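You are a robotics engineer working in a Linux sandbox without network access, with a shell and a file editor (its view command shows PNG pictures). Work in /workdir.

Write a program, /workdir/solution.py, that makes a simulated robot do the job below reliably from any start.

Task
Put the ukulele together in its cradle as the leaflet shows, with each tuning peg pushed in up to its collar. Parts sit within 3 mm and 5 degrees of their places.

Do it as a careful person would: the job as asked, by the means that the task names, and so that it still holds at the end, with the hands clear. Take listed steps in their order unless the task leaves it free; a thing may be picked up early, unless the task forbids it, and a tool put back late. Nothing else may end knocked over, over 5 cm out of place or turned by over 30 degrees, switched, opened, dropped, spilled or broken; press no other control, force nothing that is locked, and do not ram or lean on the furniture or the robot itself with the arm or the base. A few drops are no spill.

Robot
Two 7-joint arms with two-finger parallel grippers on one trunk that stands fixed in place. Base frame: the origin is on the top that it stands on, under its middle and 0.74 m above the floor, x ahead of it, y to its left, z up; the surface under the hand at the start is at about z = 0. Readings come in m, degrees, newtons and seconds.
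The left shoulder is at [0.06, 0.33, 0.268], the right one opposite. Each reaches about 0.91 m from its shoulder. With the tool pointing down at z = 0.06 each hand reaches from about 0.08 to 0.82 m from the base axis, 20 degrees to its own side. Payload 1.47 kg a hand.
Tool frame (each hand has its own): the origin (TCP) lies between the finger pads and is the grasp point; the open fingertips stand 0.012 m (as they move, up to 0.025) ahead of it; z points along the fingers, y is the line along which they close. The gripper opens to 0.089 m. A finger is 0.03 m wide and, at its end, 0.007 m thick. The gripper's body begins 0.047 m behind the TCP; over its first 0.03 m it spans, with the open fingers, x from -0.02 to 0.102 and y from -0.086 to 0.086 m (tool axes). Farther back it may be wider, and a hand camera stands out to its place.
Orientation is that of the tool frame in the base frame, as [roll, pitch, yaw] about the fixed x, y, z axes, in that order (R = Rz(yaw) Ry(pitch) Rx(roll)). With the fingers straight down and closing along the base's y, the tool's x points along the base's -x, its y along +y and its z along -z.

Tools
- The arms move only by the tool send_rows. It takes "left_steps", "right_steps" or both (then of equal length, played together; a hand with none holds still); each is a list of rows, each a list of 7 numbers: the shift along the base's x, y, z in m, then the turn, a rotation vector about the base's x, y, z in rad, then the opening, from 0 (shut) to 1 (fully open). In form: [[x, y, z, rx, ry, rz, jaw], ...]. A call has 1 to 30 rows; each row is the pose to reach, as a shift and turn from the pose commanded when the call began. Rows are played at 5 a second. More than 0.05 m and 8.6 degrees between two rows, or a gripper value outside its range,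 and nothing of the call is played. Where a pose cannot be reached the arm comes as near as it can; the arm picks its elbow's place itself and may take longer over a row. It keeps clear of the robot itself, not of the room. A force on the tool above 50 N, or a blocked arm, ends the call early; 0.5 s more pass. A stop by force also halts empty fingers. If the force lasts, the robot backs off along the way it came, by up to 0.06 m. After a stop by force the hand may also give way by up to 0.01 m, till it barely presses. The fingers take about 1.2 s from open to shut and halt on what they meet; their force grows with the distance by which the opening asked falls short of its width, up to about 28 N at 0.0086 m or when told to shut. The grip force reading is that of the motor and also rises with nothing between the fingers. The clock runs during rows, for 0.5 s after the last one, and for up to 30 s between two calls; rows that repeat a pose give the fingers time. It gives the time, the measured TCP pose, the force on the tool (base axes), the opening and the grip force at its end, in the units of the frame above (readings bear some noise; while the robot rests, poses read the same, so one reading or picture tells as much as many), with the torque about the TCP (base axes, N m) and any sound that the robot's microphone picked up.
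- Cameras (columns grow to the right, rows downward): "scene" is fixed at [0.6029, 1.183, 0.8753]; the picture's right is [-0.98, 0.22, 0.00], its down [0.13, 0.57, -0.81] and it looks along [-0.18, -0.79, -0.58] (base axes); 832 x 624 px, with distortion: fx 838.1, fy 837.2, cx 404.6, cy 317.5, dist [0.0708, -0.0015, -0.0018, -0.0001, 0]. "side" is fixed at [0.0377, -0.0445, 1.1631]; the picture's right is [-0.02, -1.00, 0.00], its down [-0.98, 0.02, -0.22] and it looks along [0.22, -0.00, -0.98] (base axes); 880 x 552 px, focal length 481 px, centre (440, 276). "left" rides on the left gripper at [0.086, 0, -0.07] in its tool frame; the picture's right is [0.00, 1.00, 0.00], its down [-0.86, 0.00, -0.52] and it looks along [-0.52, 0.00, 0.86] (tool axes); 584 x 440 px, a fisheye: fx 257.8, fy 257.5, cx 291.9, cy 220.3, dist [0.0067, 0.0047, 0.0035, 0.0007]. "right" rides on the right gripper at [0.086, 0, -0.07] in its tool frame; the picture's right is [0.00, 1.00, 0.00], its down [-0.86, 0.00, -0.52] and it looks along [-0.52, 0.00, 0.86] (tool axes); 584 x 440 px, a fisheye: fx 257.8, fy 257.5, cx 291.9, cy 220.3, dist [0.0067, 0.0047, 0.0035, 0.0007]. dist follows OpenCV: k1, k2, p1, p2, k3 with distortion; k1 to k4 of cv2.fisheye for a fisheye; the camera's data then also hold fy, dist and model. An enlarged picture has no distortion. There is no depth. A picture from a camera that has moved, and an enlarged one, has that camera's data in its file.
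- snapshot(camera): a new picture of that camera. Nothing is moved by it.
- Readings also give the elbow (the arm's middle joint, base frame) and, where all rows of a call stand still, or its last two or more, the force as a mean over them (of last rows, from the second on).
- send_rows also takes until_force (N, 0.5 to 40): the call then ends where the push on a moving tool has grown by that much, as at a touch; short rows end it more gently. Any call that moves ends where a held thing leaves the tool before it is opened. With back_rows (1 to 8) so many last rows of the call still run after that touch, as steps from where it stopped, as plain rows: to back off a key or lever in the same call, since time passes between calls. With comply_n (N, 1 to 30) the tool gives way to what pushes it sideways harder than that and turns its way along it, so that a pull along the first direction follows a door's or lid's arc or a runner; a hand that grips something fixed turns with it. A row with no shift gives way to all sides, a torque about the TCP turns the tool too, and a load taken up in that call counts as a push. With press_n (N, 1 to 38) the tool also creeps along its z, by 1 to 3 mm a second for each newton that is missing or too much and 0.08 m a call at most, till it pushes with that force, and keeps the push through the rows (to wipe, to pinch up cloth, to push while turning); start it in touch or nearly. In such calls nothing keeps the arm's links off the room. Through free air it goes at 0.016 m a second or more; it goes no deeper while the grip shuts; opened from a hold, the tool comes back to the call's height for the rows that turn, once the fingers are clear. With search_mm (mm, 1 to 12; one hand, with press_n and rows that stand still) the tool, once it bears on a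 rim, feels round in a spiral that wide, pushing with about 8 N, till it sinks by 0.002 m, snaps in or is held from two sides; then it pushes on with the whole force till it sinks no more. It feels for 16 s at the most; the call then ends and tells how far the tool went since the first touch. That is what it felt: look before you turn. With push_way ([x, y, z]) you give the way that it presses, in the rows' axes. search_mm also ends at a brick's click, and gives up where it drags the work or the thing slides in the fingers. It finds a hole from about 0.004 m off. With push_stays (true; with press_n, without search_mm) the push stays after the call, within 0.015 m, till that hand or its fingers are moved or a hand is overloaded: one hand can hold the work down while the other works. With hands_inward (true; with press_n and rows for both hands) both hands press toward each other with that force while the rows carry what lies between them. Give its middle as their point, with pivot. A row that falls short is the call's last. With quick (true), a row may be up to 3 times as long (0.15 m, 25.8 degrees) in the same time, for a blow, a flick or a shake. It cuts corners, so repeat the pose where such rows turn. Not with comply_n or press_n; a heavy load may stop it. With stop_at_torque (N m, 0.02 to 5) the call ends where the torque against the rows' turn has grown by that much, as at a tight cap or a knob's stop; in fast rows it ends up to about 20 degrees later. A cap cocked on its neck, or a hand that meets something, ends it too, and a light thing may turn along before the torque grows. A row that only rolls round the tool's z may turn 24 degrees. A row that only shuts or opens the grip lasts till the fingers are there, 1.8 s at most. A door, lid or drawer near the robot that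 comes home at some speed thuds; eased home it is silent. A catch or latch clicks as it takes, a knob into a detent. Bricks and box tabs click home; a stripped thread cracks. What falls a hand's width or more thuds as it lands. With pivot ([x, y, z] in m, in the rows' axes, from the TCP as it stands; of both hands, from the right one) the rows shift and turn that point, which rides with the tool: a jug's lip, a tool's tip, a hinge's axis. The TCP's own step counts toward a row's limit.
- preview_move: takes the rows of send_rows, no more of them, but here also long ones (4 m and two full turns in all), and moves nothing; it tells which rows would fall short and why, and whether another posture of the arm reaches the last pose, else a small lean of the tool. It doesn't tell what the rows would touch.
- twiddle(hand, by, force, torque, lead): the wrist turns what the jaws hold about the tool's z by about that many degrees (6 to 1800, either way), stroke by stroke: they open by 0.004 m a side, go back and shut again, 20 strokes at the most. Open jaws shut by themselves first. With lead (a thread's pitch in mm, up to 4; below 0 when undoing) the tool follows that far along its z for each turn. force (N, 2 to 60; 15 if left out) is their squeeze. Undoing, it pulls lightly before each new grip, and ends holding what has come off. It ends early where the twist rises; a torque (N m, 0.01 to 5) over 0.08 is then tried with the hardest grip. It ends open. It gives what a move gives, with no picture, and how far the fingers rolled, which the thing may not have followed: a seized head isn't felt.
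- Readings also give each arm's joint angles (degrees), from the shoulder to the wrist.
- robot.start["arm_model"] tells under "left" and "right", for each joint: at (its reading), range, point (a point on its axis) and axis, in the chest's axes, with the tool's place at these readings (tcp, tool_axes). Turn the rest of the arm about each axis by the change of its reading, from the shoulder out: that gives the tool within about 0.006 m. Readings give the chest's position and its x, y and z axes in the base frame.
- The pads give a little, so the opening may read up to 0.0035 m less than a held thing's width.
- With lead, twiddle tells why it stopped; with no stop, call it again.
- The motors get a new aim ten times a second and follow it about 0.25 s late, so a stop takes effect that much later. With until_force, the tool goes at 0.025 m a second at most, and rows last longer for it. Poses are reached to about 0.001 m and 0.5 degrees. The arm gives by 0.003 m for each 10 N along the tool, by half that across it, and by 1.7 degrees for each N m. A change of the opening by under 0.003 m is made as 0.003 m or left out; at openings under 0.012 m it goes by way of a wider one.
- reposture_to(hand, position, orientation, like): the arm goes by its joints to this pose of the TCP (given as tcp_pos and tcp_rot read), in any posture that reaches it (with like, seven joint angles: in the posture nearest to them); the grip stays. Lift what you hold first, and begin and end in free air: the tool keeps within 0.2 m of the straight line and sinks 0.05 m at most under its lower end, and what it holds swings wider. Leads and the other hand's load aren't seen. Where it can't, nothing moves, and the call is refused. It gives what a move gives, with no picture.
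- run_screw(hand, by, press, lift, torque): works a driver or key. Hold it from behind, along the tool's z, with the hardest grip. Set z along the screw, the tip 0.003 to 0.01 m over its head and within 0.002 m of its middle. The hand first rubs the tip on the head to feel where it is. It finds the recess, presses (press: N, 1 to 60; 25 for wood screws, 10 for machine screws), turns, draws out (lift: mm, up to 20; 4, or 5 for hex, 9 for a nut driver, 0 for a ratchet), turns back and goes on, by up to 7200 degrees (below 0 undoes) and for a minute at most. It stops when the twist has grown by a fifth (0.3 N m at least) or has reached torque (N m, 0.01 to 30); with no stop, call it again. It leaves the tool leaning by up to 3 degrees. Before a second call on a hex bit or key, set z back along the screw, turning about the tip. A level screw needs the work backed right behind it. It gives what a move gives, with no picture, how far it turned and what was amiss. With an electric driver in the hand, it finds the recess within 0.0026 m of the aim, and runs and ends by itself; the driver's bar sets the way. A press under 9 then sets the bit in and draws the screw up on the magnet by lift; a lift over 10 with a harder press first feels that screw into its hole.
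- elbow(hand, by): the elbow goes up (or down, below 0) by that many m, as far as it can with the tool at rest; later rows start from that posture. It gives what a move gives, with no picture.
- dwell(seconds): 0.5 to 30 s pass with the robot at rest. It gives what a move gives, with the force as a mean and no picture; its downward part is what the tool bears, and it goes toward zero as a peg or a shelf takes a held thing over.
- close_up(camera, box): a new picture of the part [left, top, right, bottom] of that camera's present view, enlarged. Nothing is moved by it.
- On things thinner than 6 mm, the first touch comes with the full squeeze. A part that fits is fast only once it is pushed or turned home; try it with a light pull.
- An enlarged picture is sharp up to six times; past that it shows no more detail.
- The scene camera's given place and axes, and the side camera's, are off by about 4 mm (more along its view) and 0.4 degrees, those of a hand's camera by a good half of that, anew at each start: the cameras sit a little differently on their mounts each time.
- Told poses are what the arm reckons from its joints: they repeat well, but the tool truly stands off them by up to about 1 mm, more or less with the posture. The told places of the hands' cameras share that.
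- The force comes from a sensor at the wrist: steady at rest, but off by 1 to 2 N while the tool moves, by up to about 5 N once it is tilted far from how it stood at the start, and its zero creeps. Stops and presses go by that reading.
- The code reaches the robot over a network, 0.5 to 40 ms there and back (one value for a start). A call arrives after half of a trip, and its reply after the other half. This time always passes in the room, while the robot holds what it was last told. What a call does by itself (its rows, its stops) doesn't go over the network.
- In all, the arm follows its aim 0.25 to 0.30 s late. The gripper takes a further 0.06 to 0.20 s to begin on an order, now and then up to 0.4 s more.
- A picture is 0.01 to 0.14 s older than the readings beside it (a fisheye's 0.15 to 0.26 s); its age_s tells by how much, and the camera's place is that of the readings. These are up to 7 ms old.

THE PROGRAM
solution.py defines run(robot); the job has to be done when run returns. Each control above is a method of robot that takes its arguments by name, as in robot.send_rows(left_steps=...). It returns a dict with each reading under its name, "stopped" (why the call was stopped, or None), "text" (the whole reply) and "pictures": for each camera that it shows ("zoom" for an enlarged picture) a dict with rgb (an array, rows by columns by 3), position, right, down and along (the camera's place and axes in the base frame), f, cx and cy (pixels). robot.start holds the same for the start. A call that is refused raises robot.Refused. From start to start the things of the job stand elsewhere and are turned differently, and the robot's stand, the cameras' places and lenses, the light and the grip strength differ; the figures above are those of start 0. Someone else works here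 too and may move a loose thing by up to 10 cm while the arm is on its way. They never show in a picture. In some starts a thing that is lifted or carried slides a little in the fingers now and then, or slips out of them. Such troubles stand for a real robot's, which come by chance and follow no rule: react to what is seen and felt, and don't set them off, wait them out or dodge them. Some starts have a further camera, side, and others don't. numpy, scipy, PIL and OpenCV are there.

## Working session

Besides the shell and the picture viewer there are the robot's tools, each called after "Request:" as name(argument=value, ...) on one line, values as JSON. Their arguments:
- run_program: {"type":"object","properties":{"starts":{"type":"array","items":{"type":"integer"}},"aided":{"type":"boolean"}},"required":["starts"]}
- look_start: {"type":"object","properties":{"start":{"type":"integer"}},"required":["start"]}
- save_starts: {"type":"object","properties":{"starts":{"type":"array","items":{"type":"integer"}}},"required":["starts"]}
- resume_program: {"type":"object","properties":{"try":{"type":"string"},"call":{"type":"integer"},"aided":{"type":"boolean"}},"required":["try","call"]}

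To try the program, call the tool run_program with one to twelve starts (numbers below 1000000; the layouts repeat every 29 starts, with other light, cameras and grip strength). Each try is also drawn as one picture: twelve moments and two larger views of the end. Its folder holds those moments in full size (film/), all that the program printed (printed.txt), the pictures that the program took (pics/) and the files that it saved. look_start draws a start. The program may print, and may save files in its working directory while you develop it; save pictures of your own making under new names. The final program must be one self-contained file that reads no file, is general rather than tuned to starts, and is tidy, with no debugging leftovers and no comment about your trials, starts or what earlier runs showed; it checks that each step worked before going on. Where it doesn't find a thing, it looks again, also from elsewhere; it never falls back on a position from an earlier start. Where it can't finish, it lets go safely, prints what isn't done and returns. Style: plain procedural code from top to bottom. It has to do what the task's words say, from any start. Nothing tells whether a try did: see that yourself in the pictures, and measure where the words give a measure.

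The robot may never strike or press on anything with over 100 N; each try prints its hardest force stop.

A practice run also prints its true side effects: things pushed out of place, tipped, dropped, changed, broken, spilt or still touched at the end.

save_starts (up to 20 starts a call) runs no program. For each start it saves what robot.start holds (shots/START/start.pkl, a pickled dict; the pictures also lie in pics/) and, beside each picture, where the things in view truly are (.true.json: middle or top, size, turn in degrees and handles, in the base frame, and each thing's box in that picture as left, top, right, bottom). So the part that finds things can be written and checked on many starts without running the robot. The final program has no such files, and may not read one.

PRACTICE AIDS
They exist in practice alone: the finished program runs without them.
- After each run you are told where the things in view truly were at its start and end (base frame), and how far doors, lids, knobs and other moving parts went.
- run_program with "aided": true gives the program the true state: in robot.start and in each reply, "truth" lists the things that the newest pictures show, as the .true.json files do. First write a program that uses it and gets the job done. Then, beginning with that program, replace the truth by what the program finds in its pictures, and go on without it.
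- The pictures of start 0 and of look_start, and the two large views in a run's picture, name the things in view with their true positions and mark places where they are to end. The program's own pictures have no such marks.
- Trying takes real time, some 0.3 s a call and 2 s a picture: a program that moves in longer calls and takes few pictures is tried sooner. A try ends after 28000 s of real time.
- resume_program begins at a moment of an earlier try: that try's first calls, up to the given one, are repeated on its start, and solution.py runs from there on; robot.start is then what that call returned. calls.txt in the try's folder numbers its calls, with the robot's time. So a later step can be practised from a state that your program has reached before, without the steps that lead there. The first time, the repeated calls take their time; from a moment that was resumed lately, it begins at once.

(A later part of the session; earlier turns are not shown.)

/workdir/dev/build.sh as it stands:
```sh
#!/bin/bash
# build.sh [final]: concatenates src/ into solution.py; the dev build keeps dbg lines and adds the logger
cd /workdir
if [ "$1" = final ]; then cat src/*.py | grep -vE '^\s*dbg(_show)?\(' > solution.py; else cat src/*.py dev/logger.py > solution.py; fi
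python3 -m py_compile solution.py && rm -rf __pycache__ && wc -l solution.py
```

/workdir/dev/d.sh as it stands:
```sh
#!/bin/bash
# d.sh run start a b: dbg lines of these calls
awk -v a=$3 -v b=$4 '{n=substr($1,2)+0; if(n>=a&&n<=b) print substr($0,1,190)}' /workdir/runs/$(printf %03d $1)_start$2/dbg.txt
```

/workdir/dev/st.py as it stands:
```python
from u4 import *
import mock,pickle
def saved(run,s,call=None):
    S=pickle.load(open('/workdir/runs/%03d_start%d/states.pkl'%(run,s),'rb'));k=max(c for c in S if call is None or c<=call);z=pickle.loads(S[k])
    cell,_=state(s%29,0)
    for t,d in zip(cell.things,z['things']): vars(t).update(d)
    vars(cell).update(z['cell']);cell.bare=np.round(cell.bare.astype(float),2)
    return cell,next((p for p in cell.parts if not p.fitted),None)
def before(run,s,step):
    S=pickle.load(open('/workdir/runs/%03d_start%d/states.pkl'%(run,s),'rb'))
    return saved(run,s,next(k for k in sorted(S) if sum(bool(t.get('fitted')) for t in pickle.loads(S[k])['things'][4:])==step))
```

```bash
cd /workdir/dev; ./d.sh 34 269 540 860 | grep -v "resting" | cut -c1-165 ; ./d.sh 34 277 195 265 | cut -c1-165; ./d.sh 34 283 975 1000 | cut -c1-165
```

```text
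[542] sight 1 [0.74 0.76] host [-0.4 -0.25 0.04 -0.08 0.02 0.17] part [0.22 -0.09 0.11 0.02 0.07 0.08]
[549] sight 2 [0.8 0.76] host [0.06 0.28 0.16 -0.02 0.02 0.02] part [0.28 0.25 -0.05 -0.04 -0.13 -0.0]
[552] sight 2 [0.88 0.75] host [-0.09 0.29 -0.01 0.0 0.01 -0.01] part [-0.24 0.04 0.05 -0.02 0.01 -0.0]
[554] fed 1.08 of 5.8 [0.12 -0.16 1.06 -0.02 -0.08 0.11]
[556] sight 2 [0.87 0.72] host [0.04 0.21 -0.09 -0.05 0.01 -0.05] part [-0.25 -0.09 -0.23 -0.03 -0.16 -0.04]
[556] seen 0.93 [-0.17 -0.46 0.93 -0.0 -0.26 0.12]
[557] SAYS stopped in row 4 (right hand): touch
[557] fed 0.43 of 5.8 [0.03 -0.26 0.43 -0.0 -0.26 0.12]
[559] sight 2 [0.87 0.73] host [0.02 0.06 0.14 -0.0 0.01 -0.01] part [0.0 0.1 0.12 0.03 0.11 0.01]
[559] seen 0.43 [0.01 -0.23 0.4 0.03 -0.15 0.13]
[563] sight 2 [0.85 0.76] host [0.09 -0.03 -0.15 -0.01 0.01 -0.02] part [0.25 -0.06 -0.11 0.03 -0.05 -0.13]
[563] RESULT fretboard 0.49 [0.26 0.17 0.43 0.21 0.07 0.02]
[563] plan peg right detour 9.33 2.64 54.5 63.5 [-0.8 1.82 20.25][-180.0 15.0 -90.0] [-8.0 -7.0 -9.0 161.0 24.0 33.0 52.0]
[574] locate peg 0.78 [345.46 -382.42 20.24][-0.35 -0.32 0.1] moved [0.21 0.61]
[574] plan peg right detour 8.97 2.64 54.5 63.5 [-0.8 1.82 20.25][-180.0 15.0 -90.0] [-5.0 -8.0 -12.0 162.0 24.0 32.0 52.0]
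[579] grasped 54.3 54.5 [-0.6 0.2 0.1]
[581] held 0.81 [0.69 -0.63 -0.46 0.03 1.76 0.19]
[587] SAYS heard: thud
[587] SAYS stopped in row 4 (right hand): the held thing left the tool
[587] TROUBLE the peg slipped out of the fingers @ install/install/fetch/set_down/travel/move/glide/send/take_readings
[604] still there? 0.11 [2.07 1.23]
[604] found peg [(0.54, [423.0, 368.0, 7.0]), (0.33, [419.0, 366.0, 26.0]), (0.19, [438.0, 359.0, 49.0])]
[616] closer 0.82 0.79 [423.85 368.91 6.08][0.46 -3.24 63.25]
[616] plan peg left True 10.53 0.75 21 30.0 [-18.58 -0.0 22.76][180.0 15.0 -0.0] [-2.0 8.0 -5.0 145.0 18.0 37.0 40.0]
[624] locate peg 0.83 [423.42 368.52 5.84][-0.03 -2.76 63.32] moved [0.88 1.06]
[624] plan peg left True 10.57 1.25 21 30.0 [-18.23 -0.0 24.07][180.0 15.0 -0.0] [-3.0 7.0 -4.0 146.0 19.0 35.0 40.0]
[627] SAYS stopped in row 6 (left hand): touch
[628] TROUBLE the fingers met something beside the peg @ install/install/fetch/pick_up/grasp/close_on
[632] plan peg left detour 5.5 0.25 21 30.0 [-14.5 -0.0 20.93][180.0 0.0 -0.0] [10.0 4.0 -13.0 154.0 -4.0 21.0 64.0]
[640] locate peg 0.85 [423.49 368.35 5.84][0.45 -2.72 63.37] moved [0.18 0.48]
[640] plan peg left detour 4.79 0.25 21 30.0 [-14.5 -0.0 20.93][180.0 0.0 -0.0] [14.0 4.0 -17.0 153.0 -4.0 22.0 64.0]
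[643] SAYS stopped in row 4 (left hand): touch
[644] TROUBLE the fingers met something beside the peg @ install/install/fetch/pick_up/grasp/close_on
[648] plan peg left detour 5.6 0.35 21 30.0 [-19.5 0.0 21.93][180.0 0.0 180.0] [-12.0 3.0 9.0 153.0 -8.0 22.0 -112.0]
[656] locate peg 0.84 [424.18 369.37 6.03][-0.18 -3.52 63.22] moved [1.25 1.03]
[656] plan peg left detour 5.28 0.35 21 30.0 [-19.5 0.0 21.93][180.0 0.0 180.0] [-3.0 3.0 0.0 154.0 -8.0 21.0 -112.0]
[659] SAYS stopped in row 4 (left hand): touch
[660] TROUBLE the fingers met something beside the peg @ install/install/fetch/pick_up/grasp/close_on
[664] plan peg left detour 11.63 2.99 54.5 63.5 [-0.8 2.97 21.14][-180.0 -30.0 -90.0] [66.0 63.0 13.0 63.0 -1.0 26.0 -20.0]
[674] locate peg 0.84 [265.58 -437.94 18.51][-0.78 0.34 -0.03] moved [1.83 0.82]
[674] plan peg left detour 11.38 2.99 54.5 63.5 [-0.8 2.97 21.14][-180.0 -30.0 -90.0] [68.0 62.0 9.0 65.0 6.0 24.0 -24.0]
[679] grasped 54.3 54.5 [1.1 2.9 1.3]
[681] held 0.79 [0.09 -0.65 -0.44 0.33 -0.6 -0.09]
[688] SAYS stopped in row 23 (left hand): touch
[690] plan peg left True 9.02 0.75 21 30.0 [-18.58 -0.0 22.76][180.0 15.0 -0.0] [-0.0 21.0 -3.0 124.0 0.0 50.0 -4.0]
[699] locate peg 0.85 [499.94 358.82 5.84][-0.24 -2.78 -0.53] moved [1.39 2.84]
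[699] plan peg left True 8.97 1.25 21 30.0 [-18.23 -0.0 24.07][180.0 15.0 -0.0] [-2.0 19.0 -1.0 127.0 -0.0 46.0 -4.0]
[704] grasped 20.7 21 [0.1 1.1 0.9]
[706] held 0.85 [1.05 0.12 -0.9 -0.08 0.86 0.2]
[713] neck 0.87 [1.41 -2.03 -0.7 -0.2 0.07 0.02]
[713] sight 1 [0.87 0.82] host [0.0 -0.0 0.0 -0.05 0.0 0.0] part [-1.17 -0.25 -1.17 0.05 0.91 0.01]
[715] stance right 9.29 [22.2 -18.14 4.18][115.37 8.31 -159.06] [-29.0 6.0 9.0 146.0 46.0 83.0 104.0]
[717] REFUSED reposture_to it found no way there; nothing moved
[719] REFUSED reposture_to it found no way there; nothing moved
[721] REFUSED reposture_to it found no way there; nothing moved
[723] REFUSED reposture_to it found no way there; nothing moved
[730] neck 0.91 [0.66 -1.55 -0.44 -0.06 0.11 -0.08]
[730] sight 2 [0.9 0.78] host [-0.0 0.02 -0.04 -0.02 0.04 -0.01] part [-0.41 -0.04 0.05 -0.02 -0.13 -0.01]
[733] neck 0.9 [0.65 -1.32 -0.44 -0.05 0.07 -0.05]
[733] sight 2 [0.9 0.85] host [0.0 0.01 -0.02 -0.01 -0.01 -0.01] part [0.17 0.36 0.01 0.23 0.0 -0.01]
[734] squeeze 0.0 0.0 0.0 [-0.04 0.1 0.04] [0.0 0.0 0.0 0.0]
[735] squeeze 0.0 0.1 0.0 [-0.04 0.1 0.04] [0.3 0.1 -0.1 -0.1]
[736] squeeze 0.0 1.2 1.0 [0.26 0.1 0.04] [0.3 -0.8 0.1 -0.1]
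[737] squeeze 0.8 3.4 2.8 [-0.34 -0.3 0.14] [-0.4 -0.4 0.9 -0.6]
[738] squeeze 2.3 3.7 3.0 [-0.34 -0.4 0.04] [-0.2 -0.9 0.1 -0.5]
[739] squeeze 3.1 3.4 3.3 [-0.24 -0.4 0.14] [0.1 -1.0 0.2 -0.3]
[740] squeeze 4.9 3.7 3.7 [-0.94 -0.3 0.44] [0.6 -1.3 0.0 0.1]
[741] squeeze 4.7 5.2 4.3 [0.16 -0.4 -0.26] [-0.8 -1.6 0.5 1.1]
[742] squeeze 4.8 6.7 5.9 [0.16 -0.4 0.04] [0.1 -0.6 0.3 -0.7]
[743] squeeze 6.2 6.5 5.7 [0.16 -0.5 0.04] [0.5 0.2 0.0 -0.6]
[744] squeeze 7.1 6.6 6.0 [-0.34 0.1 0.14] [0.0 -0.4 -1.0 -0.8]
[745] unwound [-2.0 -1.2 0.4] [0.9 0.9 0.1]
[747] neck 0.86 [0.93 -0.96 -0.18 -0.08 0.48 -0.03]
[747] sight 2 [0.86 0.85] host [-0.06 0.07 -0.14 -0.0 0.24 0.03] part [0.08 -0.16 -0.18 0.02 -0.03 -0.03]
[747] seen 18.58 [-18.59 0.37 -0.75 0.04 -0.63 -0.23]
[747] squeeze 0.0 0.0 0.0 [-0.5 0.5 -0.45] [0.0 0.0 0.0 0.0]
[748] squeeze 0.0 1.3 1.0 [-0.1 0.5 -0.45] [0.9 0.2 0.6 0.0]
[749] squeeze 0.51 2.41 2.61 [-0.1 0.1 0.25] [1.6 0.5 1.1 -1.2]
[750] squeeze 0.91 3.71 2.9 [0.3 -0.7 0.25] [1.7 0.6 1.4 -0.1]
[751] squeeze 0.81 4.0 3.71 [0.6 -0.4 0.25] [0.6 0.0 0.9 -0.7]
[752] squeeze 1.41 4.51 4.41 [0.4 -0.3 0.25] [1.3 0.8 0.4 -0.8]
[753] squeeze 2.51 4.92 4.61 [-0.2 -0.2 0.35] [1.3 1.1 -0.2 -0.9]
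[754] squeeze 4.02 5.12 5.62 [-0.5 -0.4 0.45] [1.7 1.0 -0.5 -1.3]
[755] squeeze 6.31 4.7 4.8 [-0.5 -0.4 -0.05] [1.4 0.1 -0.2 0.3]
[756] squeeze 8.02 5.22 6.1 [-0.7 -0.3 0.45] [1.8 0.9 -0.2 0.0]
[757] unwound [-2.9 -0.1 0.8] [2.7 0.8 0.0]
[759] neck 0.87 [0.57 -0.56 -0.74 -0.11 0.28 -0.11]
[759] sight 2 [0.86 0.86] host [0.02 -0.02 0.05 0.01 -0.16 -0.06] part [-0.31 -0.25 -0.15 0.07 -0.15 -0.21]
[759] seen 10.65 [-10.65 0.61 -1.14 0.24 0.13 -0.6]
[763] neck 0.86 [-0.74 -0.48 -0.95 -0.11 -0.08 -0.54]
[763] sight 2 [0.86 0.89] host [0.02 -0.01 0.03 -0.0 -0.04 -0.01] part [-1.27 0.14 -0.2 -0.2 0.24 -0.16]
[764] stance left 3.1 [15.0 -8.11 14.04][150.0 0.0 -180.0] [31.0 13.0 44.0 137.0 -0.0 5.0 72.0]
[772] stance right 4.04 [24.81 -11.73 8.35][165.0 32.0 -53.65] [49.0 -3.0 -41.0 139.0 18.0 74.0 48.0]
[779] squeeze 0.0 0.0 0.0 [0.17 0.17 -0.14] [0.0 0.0 0.0 0.0]
[780] squeeze 0.0 0.2 0.1 [0.27 0.17 -0.24] [0.1 -0.1 0.0 -0.1]
[781] squeeze 0.0 0.69 0.1 [-0.83 -0.43 -0.04] [-0.5 0.0 -0.1 0.0]
[782] squeeze 0.0 1.61 1.01 [-0.33 0.57 -0.04] [0.4 -0.2 -0.5 0.8]
[783] squeeze 0.59 3.0 2.29 [-0.53 0.07 0.46] [0.4 0.2 0.8 1.2]
[784] squeeze 0.79 4.1 2.79 [-0.23 -0.03 0.76] [0.0 0.2 1.4 1.2]
[785] squeeze 1.48 5.09 3.0 [0.07 -0.13 0.46] [-0.7 -0.2 -0.1 1.4]
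[786] squeeze 1.39 4.9 3.89 [0.07 -0.23 0.56] [-0.1 -0.2 0.8 1.9]
[787] squeeze 1.49 5.69 4.7 [-0.13 -0.33 0.66] [-0.6 -0.2 0.4 3.6]
[788] squeeze 1.58 6.3 5.91 [-0.53 -0.43 0.36] [-0.4 -0.2 -0.5 2.7]
[789] squeeze 2.79 6.7 7.02 [-0.73 0.17 0.76] [0.3 -0.1 -1.6 1.1]
[790] squeeze 5.19 6.5 7.11 [-1.63 0.27 0.66] [0.0 -0.1 -0.9 -0.1]
[791] squeeze 7.29 6.21 6.1 [-2.13 0.27 0.66] [0.7 0.0 -0.3 0.0]
[792] squeeze 9.79 6.7 6.1 [-2.13 0.27 0.66] [-0.2 -0.2 -0.3 0.1]
[793] squeeze 10.99 6.8 5.8 [-1.93 0.17 0.66] [-0.3 -0.4 0.4 0.4]
[794] squeeze 11.3 7.8 7.7 [-1.33 0.07 0.96] [0.1 -0.2 0.0 0.3]
[795] squeeze 11.49 9.0 8.69 [-0.83 -0.03 1.26] [-0.3 -0.2 0.5 0.0]
[796] squeeze 11.49 10.29 9.78 [-0.73 -0.33 1.66] [-0.7 -0.4 1.1 -0.7]
[797] squeeze 11.39 10.9 10.31 [-0.53 0.07 1.36] [0.1 -0.2 -0.4 0.5]
[798] squeeze 11.39 12.29 11.49 [-0.73 0.17 1.26] [-0.6 -0.7 0.6 -0.2]
[799] squeeze 11.49 13.6 13.38 [-0.43 0.07 1.36] [-0.3 -0.4 1.1 -0.6]
[800] carried [0.37 -0.12] [-11.7 1.8 0.5] [12.3 0.9 -0.7]
[801] unwound [0.3 2.3 1.0] [0.1 0.5 -0.4]
[827] neck 0.79 [4.39 -1.38 -0.61 0.16 -0.23 0.68]
[827] sight 3 [0.84 0.86] host [0.01 0.01 -0.02 0.05 -0.02 -0.0] part [0.0 -0.01 -0.12 0.13 0.33 -0.03]
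[827] examined peg True -0.07 [0.07 0.52 -0.67 0.06 0.23 -0.4]
[827] RESULT peg -0.07 [0.07 0.52 -0.67 0.06 0.23 -0.4]
[827] plan peg left True 11.07 1.0 21 30.0 [-13.4 -0.0 22.77][180.0 15.0 -0.0] [-4.0 7.0 -4.0 146.0 18.0 35.0 40.0]
[836] locate peg 0.88 [423.64 368.39 5.85][-0.06 -2.93 63.3] moved [1.13 0.6]
[836] plan peg left True 10.68 1.0 21 30.0 [-13.4 -0.0 22.77][180.0 15.0 -0.0] [-6.0 7.0 -2.0 146.0 18.0 35.0 40.0]
[839] SAYS stopped in row 6 (left hand): touch
[840] TROUBLE the fingers met something beside the peg @ install/install/fetch/pick_up/grasp/close_on
[844] plan peg left detour 5.51 0.35 21 30.0 [-19.5 0.0 21.93][180.0 0.0 -0.0] [-14.0 3.0 10.0 154.0 -8.0 22.0 68.0]
[852] locate peg 0.87 [423.64 368.63 5.85][-0.17 -3.04 63.29] moved [0.24 0.15]
[852] plan peg left detour 4.82 0.25 21 30.0 [-14.5 -0.0 20.93][180.0 0.0 -0.0] [14.0 4.0 -17.0 154.0 -4.0 21.0 64.0]
[855] SAYS stopped in row 4 (left hand): touch
[856] TROUBLE the fingers met something beside the peg @ install/install/fetch/pick_up/grasp/close_on
[860] plan peg left detour 5.72 0.25 21 30.0 [-14.5 0.0 20.93][180.0 0.0 180.0] [14.0 4.0 -17.0 154.0 -4.0 21.0 -116.0]
[198] resting [0.4 0.46 0.32 0.33 0.26 0.34 0.27 0.19]
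[198] closer 0.46 0.02 [338.76 456.82 18.97][0.29 -0.05 90.0]
[198] plan brace left True 14.4 2.22 10 19.0 [35.77 -0.0 13.53][180.0 15.0 -0.0] [72.0 63.0 12.0 57.0 -2.0 48.0 144.0]
[209] resting [0.94 0.92]
[209] locate brace 0.92 [168.38 -438.32 15.78][-0.0 -0.04 66.17] moved [1.97 0.3]
[209] plan brace left True 13.84 2.22 10 19.0 [35.77 -0.0 13.53][180.0 15.0 -0.0] [72.0 63.0 12.0 58.0 -3.0 48.0 144.0]
[212] SAYS left hand out of reach, approached as far as the arm can: row 2 (row 2: the arm would meet the robot's body; short by 0.003 m and 0.0 degrees)
[213] TROUBLE the fingers met something beside the brace @ install/install/fetch/pick_up/grasp/close_on
[218] plan brace left True 14.88 2.22 10 19.0 [-35.77 0.0 13.53][180.0 -15.0 -0.0] [72.0 63.0 12.0 58.0 -3.0 48.0 -36.0]
[227] resting [0.95 0.88]
[227] locate brace 0.88 [168.73 -438.34 15.59][0.0 0.0 66.19] moved [0.4 0.05]
[227] plan brace left True 14.49 2.22 10 19.0 [35.77 0.0 13.53][180.0 -15.0 180.0] [72.0 63.0 12.0 58.0 -3.0 48.0 -36.0]
[230] SAYS left hand out of reach, approached as far as the arm can: row 3 (row 3: the arm would meet the robot's body; short by 0.005 m and 0.0 degrees)
[231] TROUBLE the fingers met something beside the brace @ install/install/fetch/pick_up/grasp/close_on
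[236] plan brace left True 11.11 3.53 10 19.0 [39.5 -0.0 18.45][180.0 30.0 -0.0] [54.0 65.0 33.0 66.0 -1.0 40.0 136.0]
[245] resting [0.8 0.8]
[245] locate brace 0.8 [168.65 -438.04 15.82][-0.0 0.02 66.2] moved [0.39 0.02]
[245] plan brace left True 10.68 3.53 10 19.0 [39.5 -0.0 18.45][180.0 30.0 -0.0] [54.0 65.0 33.0 66.0 -1.0 39.0 136.0]
[250] grasped 10.0 10 [0.0 0.7 -1.4]
[252] held 0.85 [-1.27 0.71 0.04 -0.18 0.44 0.09]
[258] sight 1 [0.93 0.92] host [0.38 0.15 -0.14 -0.07 0.0 0.01] part [0.48 0.67 0.04 -0.45 0.09 0.31]
[983] neck 0.72 [4.22 -0.36 -0.36 -0.14 0.05 0.64]
[983] sight 3 [0.82 0.82] host [-0.0 0.01 0.02 -0.05 0.01 -0.01] part [0.0 0.01 -0.09 0.22 0.22 0.05]
[983] examined peg True -0.16 [0.16 -0.3 -0.4 0.81 -0.25 0.07]
[983] RESULT peg -0.16 [0.16 -0.3 -0.4 0.81 -0.25 0.07]
[983] plan peg left True 11.09 1.31 21 25 [-24.5 0.0 23.93][180.0 0.0 180.0] [62.0 64.0 17.0 59.0 7.0 40.0 -124.0]
[986] REFUSED reposture_to it found no way there; nothing moved
[988] TROUBLE the left arm did not keep to its way @ install/install/fetch/pick_up/inspect/step_aside/travel/fly/swing/swing
[991] plan peg left True 11.09 1.31 21 25 [-24.5 0.0 23.93][180.0 0.0 180.0] [62.0 64.0 17.0 59.0 7.0 40.0 -124.0]
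[1000] resting [0.8]
[1000] locate peg 0.8 [272.46 -424.88 11.11][-25.04 8.33 -7.22] moved [2.21 1.59]
[1000] plan peg
[1000] ways [1.89 1.93 1.34 1.22 1.38 1.5 1.64 1.95 1.71 1.28 1.3 1.4 1.59 1.96 2.56 2.69 2.73 2.82 2.77 2.65 2.4 1.82 1.75 2.16]
[1000] drag peg left 4.85 [31.62 24.5 0.0] [258.29 -426.48 50.05][-180.0 -25.0 -97.22]
```

```bash
cd /workdir/dev; cat u20.py u21.py | cut -c1-220; cat mock_extra.py | cut -c1-200
```

```text
# mock recovery of dropped parts: u20.py case...
import sys;W=[a for a in sys.argv[1:] if a[0]!='-']
from st import *
import mock
def go(tag,cell,t,pose):
    for p in cell.parts: p.workers=cell.arms
    t.taken_from=[t.pose];t.pose=pose;t.strayed=False;mock.OUT.clear();t0=time.time();r='ok'
    try: persevere(cell,install,t)
    except RuntimeError as e: r='FAIL '+str(e)
    print(tag,r,f'{time.time()-t0:.0f}s',' '.join(k for k,_ in itertools.groupby(mock.OUT))[:300],flush=True)
def P(p,e):
    T=shift_mm(*p);T[:3,:3]=Rotation.from_euler('xyz',e,degrees=True).as_matrix();return T
if __name__=='__main__':
  for w in W:
    if w=='208': go(w,*before(27,208,1),P([243.65,64.09,14.33],[167.98,2.87,-80.87]))
    if w=='230': go(w,*before(27,230,7),P([421.39,126.28,8.06],[166.9,-1.64,-97.11]))
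    if w=='223': go(w,*before(27,223,7),P([394,85,5.4],[0,0,-89]))
    if w=='bri': c,t=before(27,211,4);go(w,c,t,shift(z=.0)@lying_flat(t.kind,shift_mm(289,294)@turn('z',35)@turn('x',270)@shift(*-t.kind.middle)))
    if w=='ros': c,t=before(27,217,3);go(w,c,t,lying_flat(t.kind,shift_mm(287,-152)@turn('z',134)@shift(*-t.kind.middle)))
    if w=='lean': c,t=before(27,230,3);go(w,c,t,pickle.load(open('/workdir/tmp/ring.pkl','rb')))
# random flat drops: u21.py seed count [names]
from u20 import *
rng=np.random.default_rng(int(W[0]))
STEP={'brace':0,'neck':1,'soundboard':2,'rosette':3,'bridge':4,'saddle':5,'string guide':6,'fretboard':7,'peg':8}
RUNS=[(27,s) for s in(204,209,211,217,225)]
drags=[0];_d=drag_clear
def drag_clear(c,t): drags[0]+=1;mock.OUT.append('DRAG');_d(c,t)
mock.drag_clear=drag_clear
for i in range(int(W[1])):
    name=rng.choice([w.replace('_',' ') for w in W[2:]] or list(STEP));r=RUNS[rng.integers(len(RUNS))];cell,t=before(*r,STEP[name]+(rng.integers(4) if name=='peg' else 0));K=t.kind
    O=np.vstack([apply(p,m.skin) for m,p in screens_for(cell,t)]+[cell.stand.skin]);B=KDTree(cell.bare[:,:2])
    for _ in range(3000):
        u=rng.random();c=centre_of(t)*u+(1-u)*apply(final_pose(t),K.middle)+rng.normal(0,.05,3);roll=rng.choice(range(0,360,K.topple or 360));yaw=rng.uniform(0,360)
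        pose=lying_flat(K,shift(*c)@turn('z',yaw)@turn('x',roll)@shift(*-K.middle));sk=apply(pose,thinned(K.model.skin,.004))
        b=apply(inv(cell.things[1].pose),c);plate=-.135<b[0]<.128 and abs(b[1])<.096
        if plate: pose=shift(z=.007)@pose;sk[:,2]+=.007
        if outside_box(K,pose,O[O[:,2]>.0075*plate]).min()>0 and (plate or B.query(sk[:,:2])[0].max()<.02) and not(plate and abs(b[1])<.055 and abs(b[0])<.12): break
    else: continue
    go(f'{W[0]}.{i} {r[1]} {name} {(apply(pose,K.middle)/MM).round().tolist()} yaw {yaw:.0f} roll {roll}',cell,t,pose)
def follow_neck(*a): pass
def measure_joint(cell,thing,views,guess=None):
    return 1
def find_again(cell,thing): thing.strayed=False
_release=release
def release(cell,arm):
    t=arm.load;_release(cell,arm)
    if t.name!='peg' and gap(nearest_seat(t),t.pose)[0]<3: t.pose=nearest_seat(t)
def best_fit(g,*a):
    f=sys._getframe(1).f_locals;p=f['part'];k=len(g)//2
    if p.name=='string guide' and not hasattr(p,'walked'): p.walked=True;k+=2
    return g[k]
def shown_bare(v,p): return KDTree(sys._getframe(1).f_locals['cell'].bare).query(p)[0]<.008
```

```bash
cd /workdir/dev; (timeout 500 python3 u21.py 1 14 rosette > ../tmp/o1.txt 2>&1 & timeout 500 python3 u21.py 2 14 rosette > ../tmp/o2.txt 2>&1; wait); cat ../tmp/o1.txt ../tmp/o2.txt | cut -c1-220
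```

```text
1.0 211 rosette [135.0, -116.0, 6.0] yaw 194 roll 180 ok 28s ros:l*t6 ros:r*d7 ros:r1
1.1 217 rosette [193.0, -168.0, 6.0] yaw 280 roll 0 ok 4s ros:l2
1.2 209 rosette [375.0, -230.0, 6.0] yaw 183 roll 0 ok 7s ros:l3
1.3 225 rosette [292.0, -266.0, 6.0] yaw 283 roll 0 ok 19s ros:l5
1.4 217 rosette [148.0, -250.0, 6.0] yaw 232 roll 180 ok 24s <plan rosette> DRAG ros:l*t5 ros:r*d7 ros:r1
1.5 209 rosette [497.0, -305.0, 6.0] yaw 290 roll 180 ok 28s ros:r*t5 ros:l*d8 ros:l2
1.6 225 rosette [329.0, -257.0, 6.0] yaw 71 roll 0 ok 6s ros:l3
1.7 217 rosette [234.0, -158.0, 6.0] yaw 164 roll 0 ok 4s ros:l3
1.8 217 rosette [323.0, -188.0, 6.0] yaw 132 roll 0 FAIL there is no grip on the rosette 126s <plan rosette> DRAG <there is no grip on the rosette @ pick_up/drag_clear/drag_clear/miss> <plan rosette> DRAG <there is no gr
1.9 211 rosette [352.0, 8.0, 13.0] yaw 83 roll 0 ok 5s ros:r2
1.10 204 rosette [587.0, 303.0, 6.0] yaw 282 roll 180 ok 22s ros:l*t5 ros:r*d7 ros:r2
1.11 217 rosette [404.0, 56.0, 13.0] yaw 191 roll 0 ok 4s ros:r1
1.12 225 rosette [251.0, -184.0, 6.0] yaw 304 roll 0 FAIL there is no grip on the rosette 133s <plan rosette> DRAG <there is no grip on the rosette @ pick_up/drag_clear/drag_clear/miss> <plan rosette> DRAG <there is no g
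1.13 217 rosette [216.0, -331.0, 6.0] yaw 216 roll 0 ok 3s ros:l2
2.0 225 rosette [262.0, -227.0, 6.0] yaw 262 roll 0 FAIL there is no grip on the rosette 112s <plan rosette> DRAG <there is no grip on the rosette @ pick_up/drag_clear/drag_clear/miss> <plan rosette> DRAG <there is no gr
2.1 225 rosette [395.0, -522.0, 6.0] yaw 249 roll 180 ok 26s ros:r*t5 ros:l*d9 ros:l3
2.2 217 rosette [321.0, -179.0, 6.0] yaw 253 roll 0 FAIL there is no grip on the rosette 126s <plan rosette> DRAG <there is no grip on the rosette @ pick_up/drag_clear/drag_clear/miss> <plan rosette> DRAG <there is no gr
2.3 211 rosette [104.0, -156.0, 6.0] yaw 217 roll 0 ok 4s ros:l2
2.4 204 rosette [429.0, 356.0, 6.0] yaw 207 roll 0 ok 5s ros:l3
2.5 225 rosette [228.0, -282.0, 6.0] yaw 200 roll 180 ok 23s ros:l*t6 ros:r*d8 ros:r2
2.6 204 rosette [544.0, 404.0, 6.0] yaw 203 roll 180 ok 22s ros:l*t5 ros:r*d7 ros:r2
2.7 225 rosette [311.0, -319.0, 6.0] yaw 205 roll 180 ok 27s ros:l*t6 ros:r*d8 ros:r2
2.8 209 rosette [510.0, -442.0, 6.0] yaw 93 roll 180 ok 28s ros:r*t5 ros:l*d8 ros:l2
2.9 209 rosette [551.0, -224.0, 6.0] yaw 257 roll 180 ok 29s <plan rosette> DRAG ros:r*t5 ros:l*d8 ros:l2
2.10 209 rosette [424.0, -358.0, 6.0] yaw 4 roll 180 ok 22s ros:r*t5 ros:l*d8 ros:l2
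```

```bash
cd /workdir; dev/build.sh; rm -rf tmp/src_035; cp -r src tmp/src_035; grep -c "shut_on_facets" solution.py
```

```text
2557 solution.py
2
```

Request:
run_program(starts=[256,269,271,277,260,261,262,249])

```text
start 256: the program ran to its end; ended at 2023 s after 1266 calls; force stops 0; side effects: none; picture: runs/035_start256/film.png
truly, at the start (base frame, m): spruce brace middle [0.192, -0.417, 0.008], turned 121.0 degrees; ukulele neck middle [0.475, -0.147, 0.03], turned -90.0 degrees; spruce soundboard middle [0.309, 0.44, 0.019], turned -135.0 degrees; rosette ring middle [0.593, -0.271, 0.006], turned 54.0 degrees; ukulele bridge middle [0.285, -0.235, 0.005], turned 60.0 degrees; fretboard middle [0.478, 0.158, 0.017], turned -92.0 degrees; white saddle middle [0.112, 0.101, 0.008], turned -166.0 degrees; black string guide middle [0.267, -0.336, 0.008], turned 1.0 degrees; tuning peg middle [0.314, -0.382, 0.02], turned -90.0 degrees; tuning peg middle [0.394, -0.382, 0.02], turned -90.0 degrees; tuning peg middle [0.314, -0.438, 0.02], turned -90.0 degrees; tuning peg middle [0.386, -0.424, 0.015], turned -90.0 degrees; leaflet middle [0.656, 0.076, 0.133], turned -93.0 degrees; ukulele body middle [0.32, 0.13, 0.034], turned -90.0 degrees
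truly, at the end (base frame, m): spruce brace middle [0.32, 0.151, 0.052], turned 90.0 degrees; ukulele neck middle [0.318, -0.126, 0.044], turned -90.0 degrees; spruce soundboard middle [0.319, 0.131, 0.062], turned -90.0 degrees; rosette ring middle [0.319, 0.087, 0.061], turned -48.0 degrees; ukulele bridge middle [0.32, 0.184, 0.068], turned -90.0 degrees; fretboard middle [0.318, -0.06, 0.066], turned -90.0 degrees; white saddle middle [0.32, 0.184, 0.074], turned 90.0 degrees; black string guide middle [0.318, -0.165, 0.065], turned 90.0 degrees; tuning peg middle [0.347, -0.206, 0.048], turned 90.0 degrees; tuning peg middle [0.289, -0.251, 0.048], turned -90.0 degrees; tuning peg middle [0.289, -0.206, 0.048], turned -90.0 degrees; tuning peg middle [0.347, -0.251, 0.048], turned 90.0 degrees
The ukulele is assembled.

start 269: the program ran to its end; ended at 2486 s after 1555 calls; force stops 0; side effects: none; picture: runs/035_start269/film.png
truly, at the start (base frame, m): spruce brace middle [0.228, -0.271, 0.008], turned -90.0 degrees; ukulele neck middle [0.425, -0.147, 0.03], turned -90.0 degrees; spruce soundboard middle [0.274, 0.448, 0.02], turned 116.0 degrees; rosette ring middle [0.072, -0.181, 0.006], turned 130.0 degrees; ukulele bridge middle [0.325, -0.206, 0.005], turned 98.0 degrees; fretboard middle [0.428, 0.151, 0.017], turned -89.0 degrees; white saddle middle [0.218, -0.135, 0.008], turned 126.0 degrees; black string guide middle [0.263, -0.031, 0.016], turned -162.0 degrees; tuning peg middle [0.264, -0.382, 0.02], turned -90.0 degrees; tuning peg middle [0.344, -0.382, 0.02], turned -90.0 degrees; tuning peg middle [0.264, -0.438, 0.02], turned -90.0 degrees; tuning peg middle [0.338, -0.426, 0.015], turned -90.0 degrees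; leaflet middle [0.607, 0.073, 0.133], turned -88.0 degrees; ukulele body middle [0.27, 0.13, 0.034], turned -90.0 degrees
truly, at the end (base frame, m): spruce brace middle [0.27, 0.15, 0.052], turned 90.0 degrees; ukulele neck middle [0.27, -0.127, 0.044], turned -90.0 degrees; spruce soundboard middle [0.27, 0.13, 0.062], turned -90.0 degrees; rosette ring middle [0.271, 0.086, 0.061], turned 154.0 degrees; ukulele bridge middle [0.27, 0.182, 0.068], turned 90.0 degrees; fretboard middle [0.271, -0.061, 0.066], turned -91.0 degrees; white saddle middle [0.271, 0.182, 0.074], turned 90.0 degrees; black string guide middle [0.27, -0.166, 0.065], turned -90.0 degrees; tuning peg middle [0.299, -0.207, 0.048], turned 90.0 degrees; tuning peg middle [0.241, -0.207, 0.048], turned -90.0 degrees; tuning peg middle [0.241, -0.252, 0.048], turned 90.0 degrees; tuning peg middle [0.298, -0.252, 0.048], turned 90.0 degrees
The ukulele is assembled.

start 271: the program ran to its end; ended at 2243 s after 1418 calls; force stops 0; side effects: none; picture: runs/035_start271/film.png
truly, at the start (base frame, m): spruce brace middle [0.171, -0.418, 0.008], turned 156.0 degrees; ukulele neck middle [0.383, 0.059, 0.021], turned 178.0 degrees; spruce soundboard middle [0.284, 0.544, 0.02], turned 144.0 degrees; rosette ring middle [0.568, -0.309, 0.006], turned 136.0 degrees; ukulele bridge middle [0.113, -0.167, 0.005], turned -146.0 degrees; fretboard middle [0.48, 0.259, 0.017], turned -90.0 degrees; white saddle middle [0.263, -0.128, 0.008], turned -131.0 degrees; black string guide middle [0.179, 0.215, 0.008], turned -124.0 degrees; tuning peg middle [0.322, -0.295, 0.011], turned -82.0 degrees; tuning peg middle [0.394, -0.282, 0.02], turned -90.0 degrees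; tuning peg middle [0.314, -0.338, 0.02], turned -90.0 degrees; tuning peg middle [0.394, -0.338, 0.02], turned -90.0 degrees; leaflet middle [0.653, 0.075, 0.133], turned -90.0 degrees; ukulele body middle [0.32, 0.23, 0.034], turned -90.0 degrees
truly, at the end (base frame, m): spruce brace middle [0.32, 0.251, 0.052], turned 90.0 degrees; ukulele neck middle [0.32, -0.025, 0.044], turned -90.0 degrees; spruce soundboard middle [0.32, 0.232, 0.062], turned -90.0 degrees; rosette ring middle [0.32, 0.187, 0.061], turned -134.0 degrees; ukulele bridge middle [0.32, 0.284, 0.068], turned 90.0 degrees; fretboard middle [0.32, 0.041, 0.066], turned -90.0 degrees; white saddle middle [0.32, 0.284, 0.074], turned -90.0 degrees; black string guide middle [0.32, -0.064, 0.065], turned -89.0 degrees; tuning peg middle [0.349, -0.15, 0.048], turned -90.0 degrees; tuning peg middle [0.292, -0.15, 0.048], turned -90.0 degrees; tuning peg middle [0.292, -0.105, 0.048], turned -90.0 degrees; tuning peg middle [0.349, -0.105, 0.048], turned 90.0 degrees
The ukulele is assembled.

start 277: the program ran to its end; ended at 2517 s after 1557 calls; force stops 0; side effects: none; picture: runs/035_start277/film.png
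truly, at the start (base frame, m): spruce brace middle [0.168, -0.439, 0.008], turned -24.0 degrees; ukulele neck middle [0.475, -0.097, 0.03], turned -90.0 degrees; spruce soundboard middle [0.272, 0.491, 0.021], turned 48.0 degrees; rosette ring middle [0.28, -0.236, 0.006], turned -143.0 degrees; ukulele bridge middle [0.158, -0.211, 0.005], turned 159.0 degrees; fretboard middle [0.48, 0.209, 0.017], turned -90.0 degrees; white saddle middle [0.08, 0.095, 0.008], turned 69.0 degrees; black string guide middle [0.356, 0.025, 0.015], turned 99.0 degrees; tuning peg middle [0.314, -0.332, 0.02], turned -90.0 degrees; tuning peg middle [0.388, -0.35, 0.011], turned -91.0 degrees; tuning peg middle [0.314, -0.388, 0.02], turned -90.0 degrees; tuning peg middle [0.394, -0.388, 0.02], turned -90.0 degrees; leaflet middle [0.649, 0.071, 0.133], turned -88.0 degrees; ukulele body middle [0.32, 0.18, 0.034], turned -90.0 degrees
truly, at the end (base frame, m): spruce brace middle [0.32, 0.201, 0.052], turned -90.0 degrees; ukulele neck middle [0.319, -0.076, 0.044], turned -90.0 degrees; spruce soundboard middle [0.32, 0.181, 0.062], turned -90.0 degrees; rosette ring middle [0.319, 0.136, 0.061], turned 85.0 degrees; ukulele bridge middle [0.32, 0.233, 0.068], turned 90.0 degrees; fretboard middle [0.319, -0.01, 0.066], turned -89.0 degrees; white saddle middle [0.32, 0.233, 0.074], turned 91.0 degrees; black string guide middle [0.32, -0.116, 0.065], turned 90.0 degrees; tuning peg middle [0.291, -0.156, 0.048], turned -90.0 degrees; tuning peg middle [0.348, -0.201, 0.048], turned 90.0 degrees; tuning peg middle [0.348, -0.156, 0.048], turned 90.0 degrees; tuning peg middle [0.291, -0.201, 0.048], turned -90.0 degrees
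The ukulele is assembled.

start 260: the program ran to its end; ended at 1693 s after 1117 calls; force stops 0; side effects: none; picture: runs/035_start260/film.png
truly, at the start (base frame, m): spruce brace middle [0.368, -0.18, 0.008], turned 37.0 degrees; ukulele neck middle [0.475, -0.097, 0.03], turned -90.0 degrees; spruce soundboard middle [0.392, 0.508, 0.018], turned 135.0 degrees; rosette ring middle [0.44, -0.473, 0.006], turned 150.0 degrees; ukulele bridge middle [0.196, -0.214, 0.005], turned 12.0 degrees; fretboard middle [0.478, 0.205, 0.017], turned -89.0 degrees; white saddle middle [0.41, -0.006, 0.008], turned -10.0 degrees; black string guide middle [0.088, 0.127, 0.008], turned 134.0 degrees; tuning peg middle [0.314, -0.332, 0.02], turned -90.0 degrees; tuning peg middle [0.394, -0.332, 0.02], turned -90.0 degrees; tuning peg middle [0.306, -0.368, 0.011], turned -89.0 degrees; tuning peg middle [0.394, -0.388, 0.02], turned -90.0 degrees; leaflet middle [0.659, 0.04, 0.133], turned -90.0 degrees; ukulele body middle [0.32, 0.18, 0.034], turned -90.0 degrees
truly, at the end (base frame, m): spruce brace middle [0.32, 0.201, 0.052], turned 90.0 degrees; ukulele neck middle [0.321, -0.076, 0.044], turned -90.0 degrees; spruce soundboard middle [0.32, 0.182, 0.062], turned -90.0 degrees; rosette ring middle [0.321, 0.137, 0.061], turned 179.0 degrees; ukulele bridge middle [0.32, 0.234, 0.068], turned 91.0 degrees; fretboard middle [0.32, -0.01, 0.066], turned -90.0 degrees; white saddle middle [0.32, 0.234, 0.074], turned 91.0 degrees; black string guide middle [0.321, -0.115, 0.065], turned -90.0 degrees; tuning peg middle [0.292, -0.201, 0.048], turned -90.0 degrees; tuning peg middle [0.292, -0.156, 0.048], turned -90.0 degrees; tuning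 peg middle [0.35, -0.201, 0.048], turned 90.0 degrees; tuning peg middle [0.35, -0.156, 0.048], turned 90.0 degrees
The ukulele is assembled.

start 261: the program ran to its end; ended at 2388 s after 1499 calls; force stops 0; side effects: none; picture: runs/035_start261/film.png
truly, at the start (base frame, m): spruce brace middle [0.685, -0.192, 0.008], turned -144.0 degrees; ukulele neck middle [0.475, -0.097, 0.03], turned -90.0 degrees; spruce soundboard middle [0.273, 0.451, 0.022], turned 96.0 degrees; rosette ring middle [0.186, -0.296, 0.006], turned 147.0 degrees; ukulele bridge middle [0.288, -0.179, 0.005], turned -45.0 degrees; fretboard middle [0.48, 0.209, 0.017], turned -90.0 degrees; white saddle middle [0.095, 0.086, 0.008], turned -119.0 degrees; black string guide middle [0.126, -0.068, 0.008], turned 131.0 degrees; tuning peg middle [0.317, -0.348, 0.011], turned -85.0 degrees; tuning peg middle [0.394, -0.332, 0.02], turned -90.0 degrees; tuning peg middle [0.314, -0.389, 0.02], turned -87.0 degrees; tuning peg middle [0.394, -0.388, 0.02], turned -90.0 degrees; ukulele body middle [0.32, 0.18, 0.034], turned -90.0 degrees; leaflet middle [0.617, 0.118, 0.133], turned -90.0 degrees
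truly, at the end (base frame, m): spruce brace middle [0.32, 0.202, 0.052], turned -90.0 degrees; ukulele neck middle [0.32, -0.076, 0.044], turned -90.0 degrees; spruce soundboard middle [0.32, 0.182, 0.062], turned -90.0 degrees; rosette ring middle [0.32, 0.137, 0.061], turned 86.0 degrees; ukulele bridge middle [0.32, 0.234, 0.068], turned -90.0 degrees; fretboard middle [0.32, -0.01, 0.066], turned -90.0 degrees; white saddle middle [0.32, 0.234, 0.074], turned 90.0 degrees; black string guide middle [0.321, -0.115, 0.065], turned 91.0 degrees; tuning peg middle [0.349, -0.201, 0.048], turned 90.0 degrees; tuning peg middle [0.292, -0.156, 0.048], turned -90.0 degrees; tuning peg middle [0.349, -0.156, 0.048], turned 90.0 degrees; tuning peg middle [0.292, -0.201, 0.048], turned 90.0 degrees
The ukulele is assembled.

start 262: the program ran to its end; ended at 3052 s after 1887 calls; force stops 0; side effects: none; picture: runs/035_start262/film.png
truly, at the start (base frame, m): spruce brace middle [0.12, -0.221, 0.008], turned -90.0 degrees; ukulele neck middle [0.425, -0.147, 0.03], turned -90.0 degrees; spruce soundboard middle [0.327, 0.442, 0.02], turned -2.0 degrees; rosette ring middle [0.287, -0.27, 0.006], turned -9.0 degrees; ukulele bridge middle [0.429, -0.336, 0.005], turned -97.0 degrees; fretboard middle [0.43, 0.159, 0.017], turned -90.0 degrees; white saddle middle [0.149, 0.122, 0.002], turned -71.0 degrees; black string guide middle [0.161, -0.364, 0.008], turned -43.0 degrees; tuning peg middle [0.266, -0.382, 0.02], turned -87.0 degrees; tuning peg middle [0.344, -0.382, 0.02], turned -90.0 degrees; tuning peg middle [0.264, -0.438, 0.02], turned -90.0 degrees; tuning peg middle [0.344, -0.438, 0.02], turned -90.0 degrees; leaflet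 middle [0.601, -0.002, 0.133], turned -94.0 degrees; ukulele body middle [0.27, 0.13, 0.034], turned -90.0 degrees
truly, at the end (base frame, m): spruce brace middle [0.271, 0.151, 0.052], turned -90.0 degrees; ukulele neck middle [0.27, -0.126, 0.044], turned -90.0 degrees; spruce soundboard middle [0.27, 0.131, 0.062], turned -90.0 degrees; rosette ring middle [0.27, 0.086, 0.061], turned -72.0 degrees; ukulele bridge middle [0.271, 0.183, 0.068], turned -90.0 degrees; fretboard middle [0.27, -0.06, 0.066], turned -90.0 degrees; white saddle middle [0.271, 0.183, 0.074], turned 91.0 degrees; black string guide middle [0.271, -0.165, 0.065], turned -90.0 degrees; tuning peg middle [0.299, -0.251, 0.048], turned 90.0 degrees; tuning peg middle [0.299, -0.206, 0.048], turned 90.0 degrees; tuning peg middle [0.241, -0.251, 0.048], turned -90.0 degrees; tuning peg middle [0.241, -0.206, 0.048], turned -90.0 degrees
The ukulele is assembled.

start 249: the program ran to its end; ended at 1767 s after 1142 calls; force stops 0; side effects: none; picture: runs/035_start249/film.png
truly, at the start (base frame, m): spruce brace middle [0.234, -0.249, 0.008], turned -150.0 degrees; ukulele neck middle [0.475, -0.147, 0.03], turned -90.0 degrees; spruce soundboard middle [0.338, 0.439, 0.021], turned -72.0 degrees; rosette ring middle [0.536, -0.488, 0.006], turned -89.0 degrees; ukulele bridge middle [0.092, -0.172, 0.005], turned -9.0 degrees; fretboard middle [0.48, 0.159, 0.017], turned -90.0 degrees; white saddle middle [0.364, -0.324, 0.008], turned -47.0 degrees; black string guide middle [0.135, 0.027, 0.008], turned 156.0 degrees; tuning peg middle [0.314, -0.382, 0.02], turned -90.0 degrees; tuning peg middle [0.394, -0.382, 0.02], turned -90.0 degrees; tuning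 peg middle [0.314, -0.438, 0.02], turned -90.0 degrees; tuning peg middle [0.392, -0.421, 0.011], turned -96.0 degrees; leaflet middle [0.644, -0.065, 0.133], turned -86.0 degrees; ukulele body middle [0.32, 0.13, 0.034], turned -90.0 degrees
truly, at the end (base frame, m): spruce brace middle [0.32, 0.151, 0.052], turned 89.0 degrees; ukulele neck middle [0.319, -0.126, 0.044], turned -90.0 degrees; spruce soundboard middle [0.319, 0.132, 0.062], turned -91.0 degrees; rosette ring middle [0.319, 0.087, 0.061], turned 43.0 degrees; ukulele bridge middle [0.32, 0.184, 0.068], turned -90.0 degrees; fretboard middle [0.318, -0.06, 0.066], turned -89.0 degrees; white saddle middle [0.32, 0.184, 0.074], turned 90.0 degrees; black string guide middle [0.319, -0.165, 0.065], turned 90.0 degrees; tuning peg middle [0.348, -0.206, 0.048], turned 90.0 degrees; tuning peg middle [0.29, -0.205, 0.048], turned -90.0 degrees; tuning peg middle [0.29, -0.251, 0.048], turned -90.0 degrees; tuning peg middle [0.348, -0.251, 0.048], turned 90.0 degrees
The ukulele is assembled.
```

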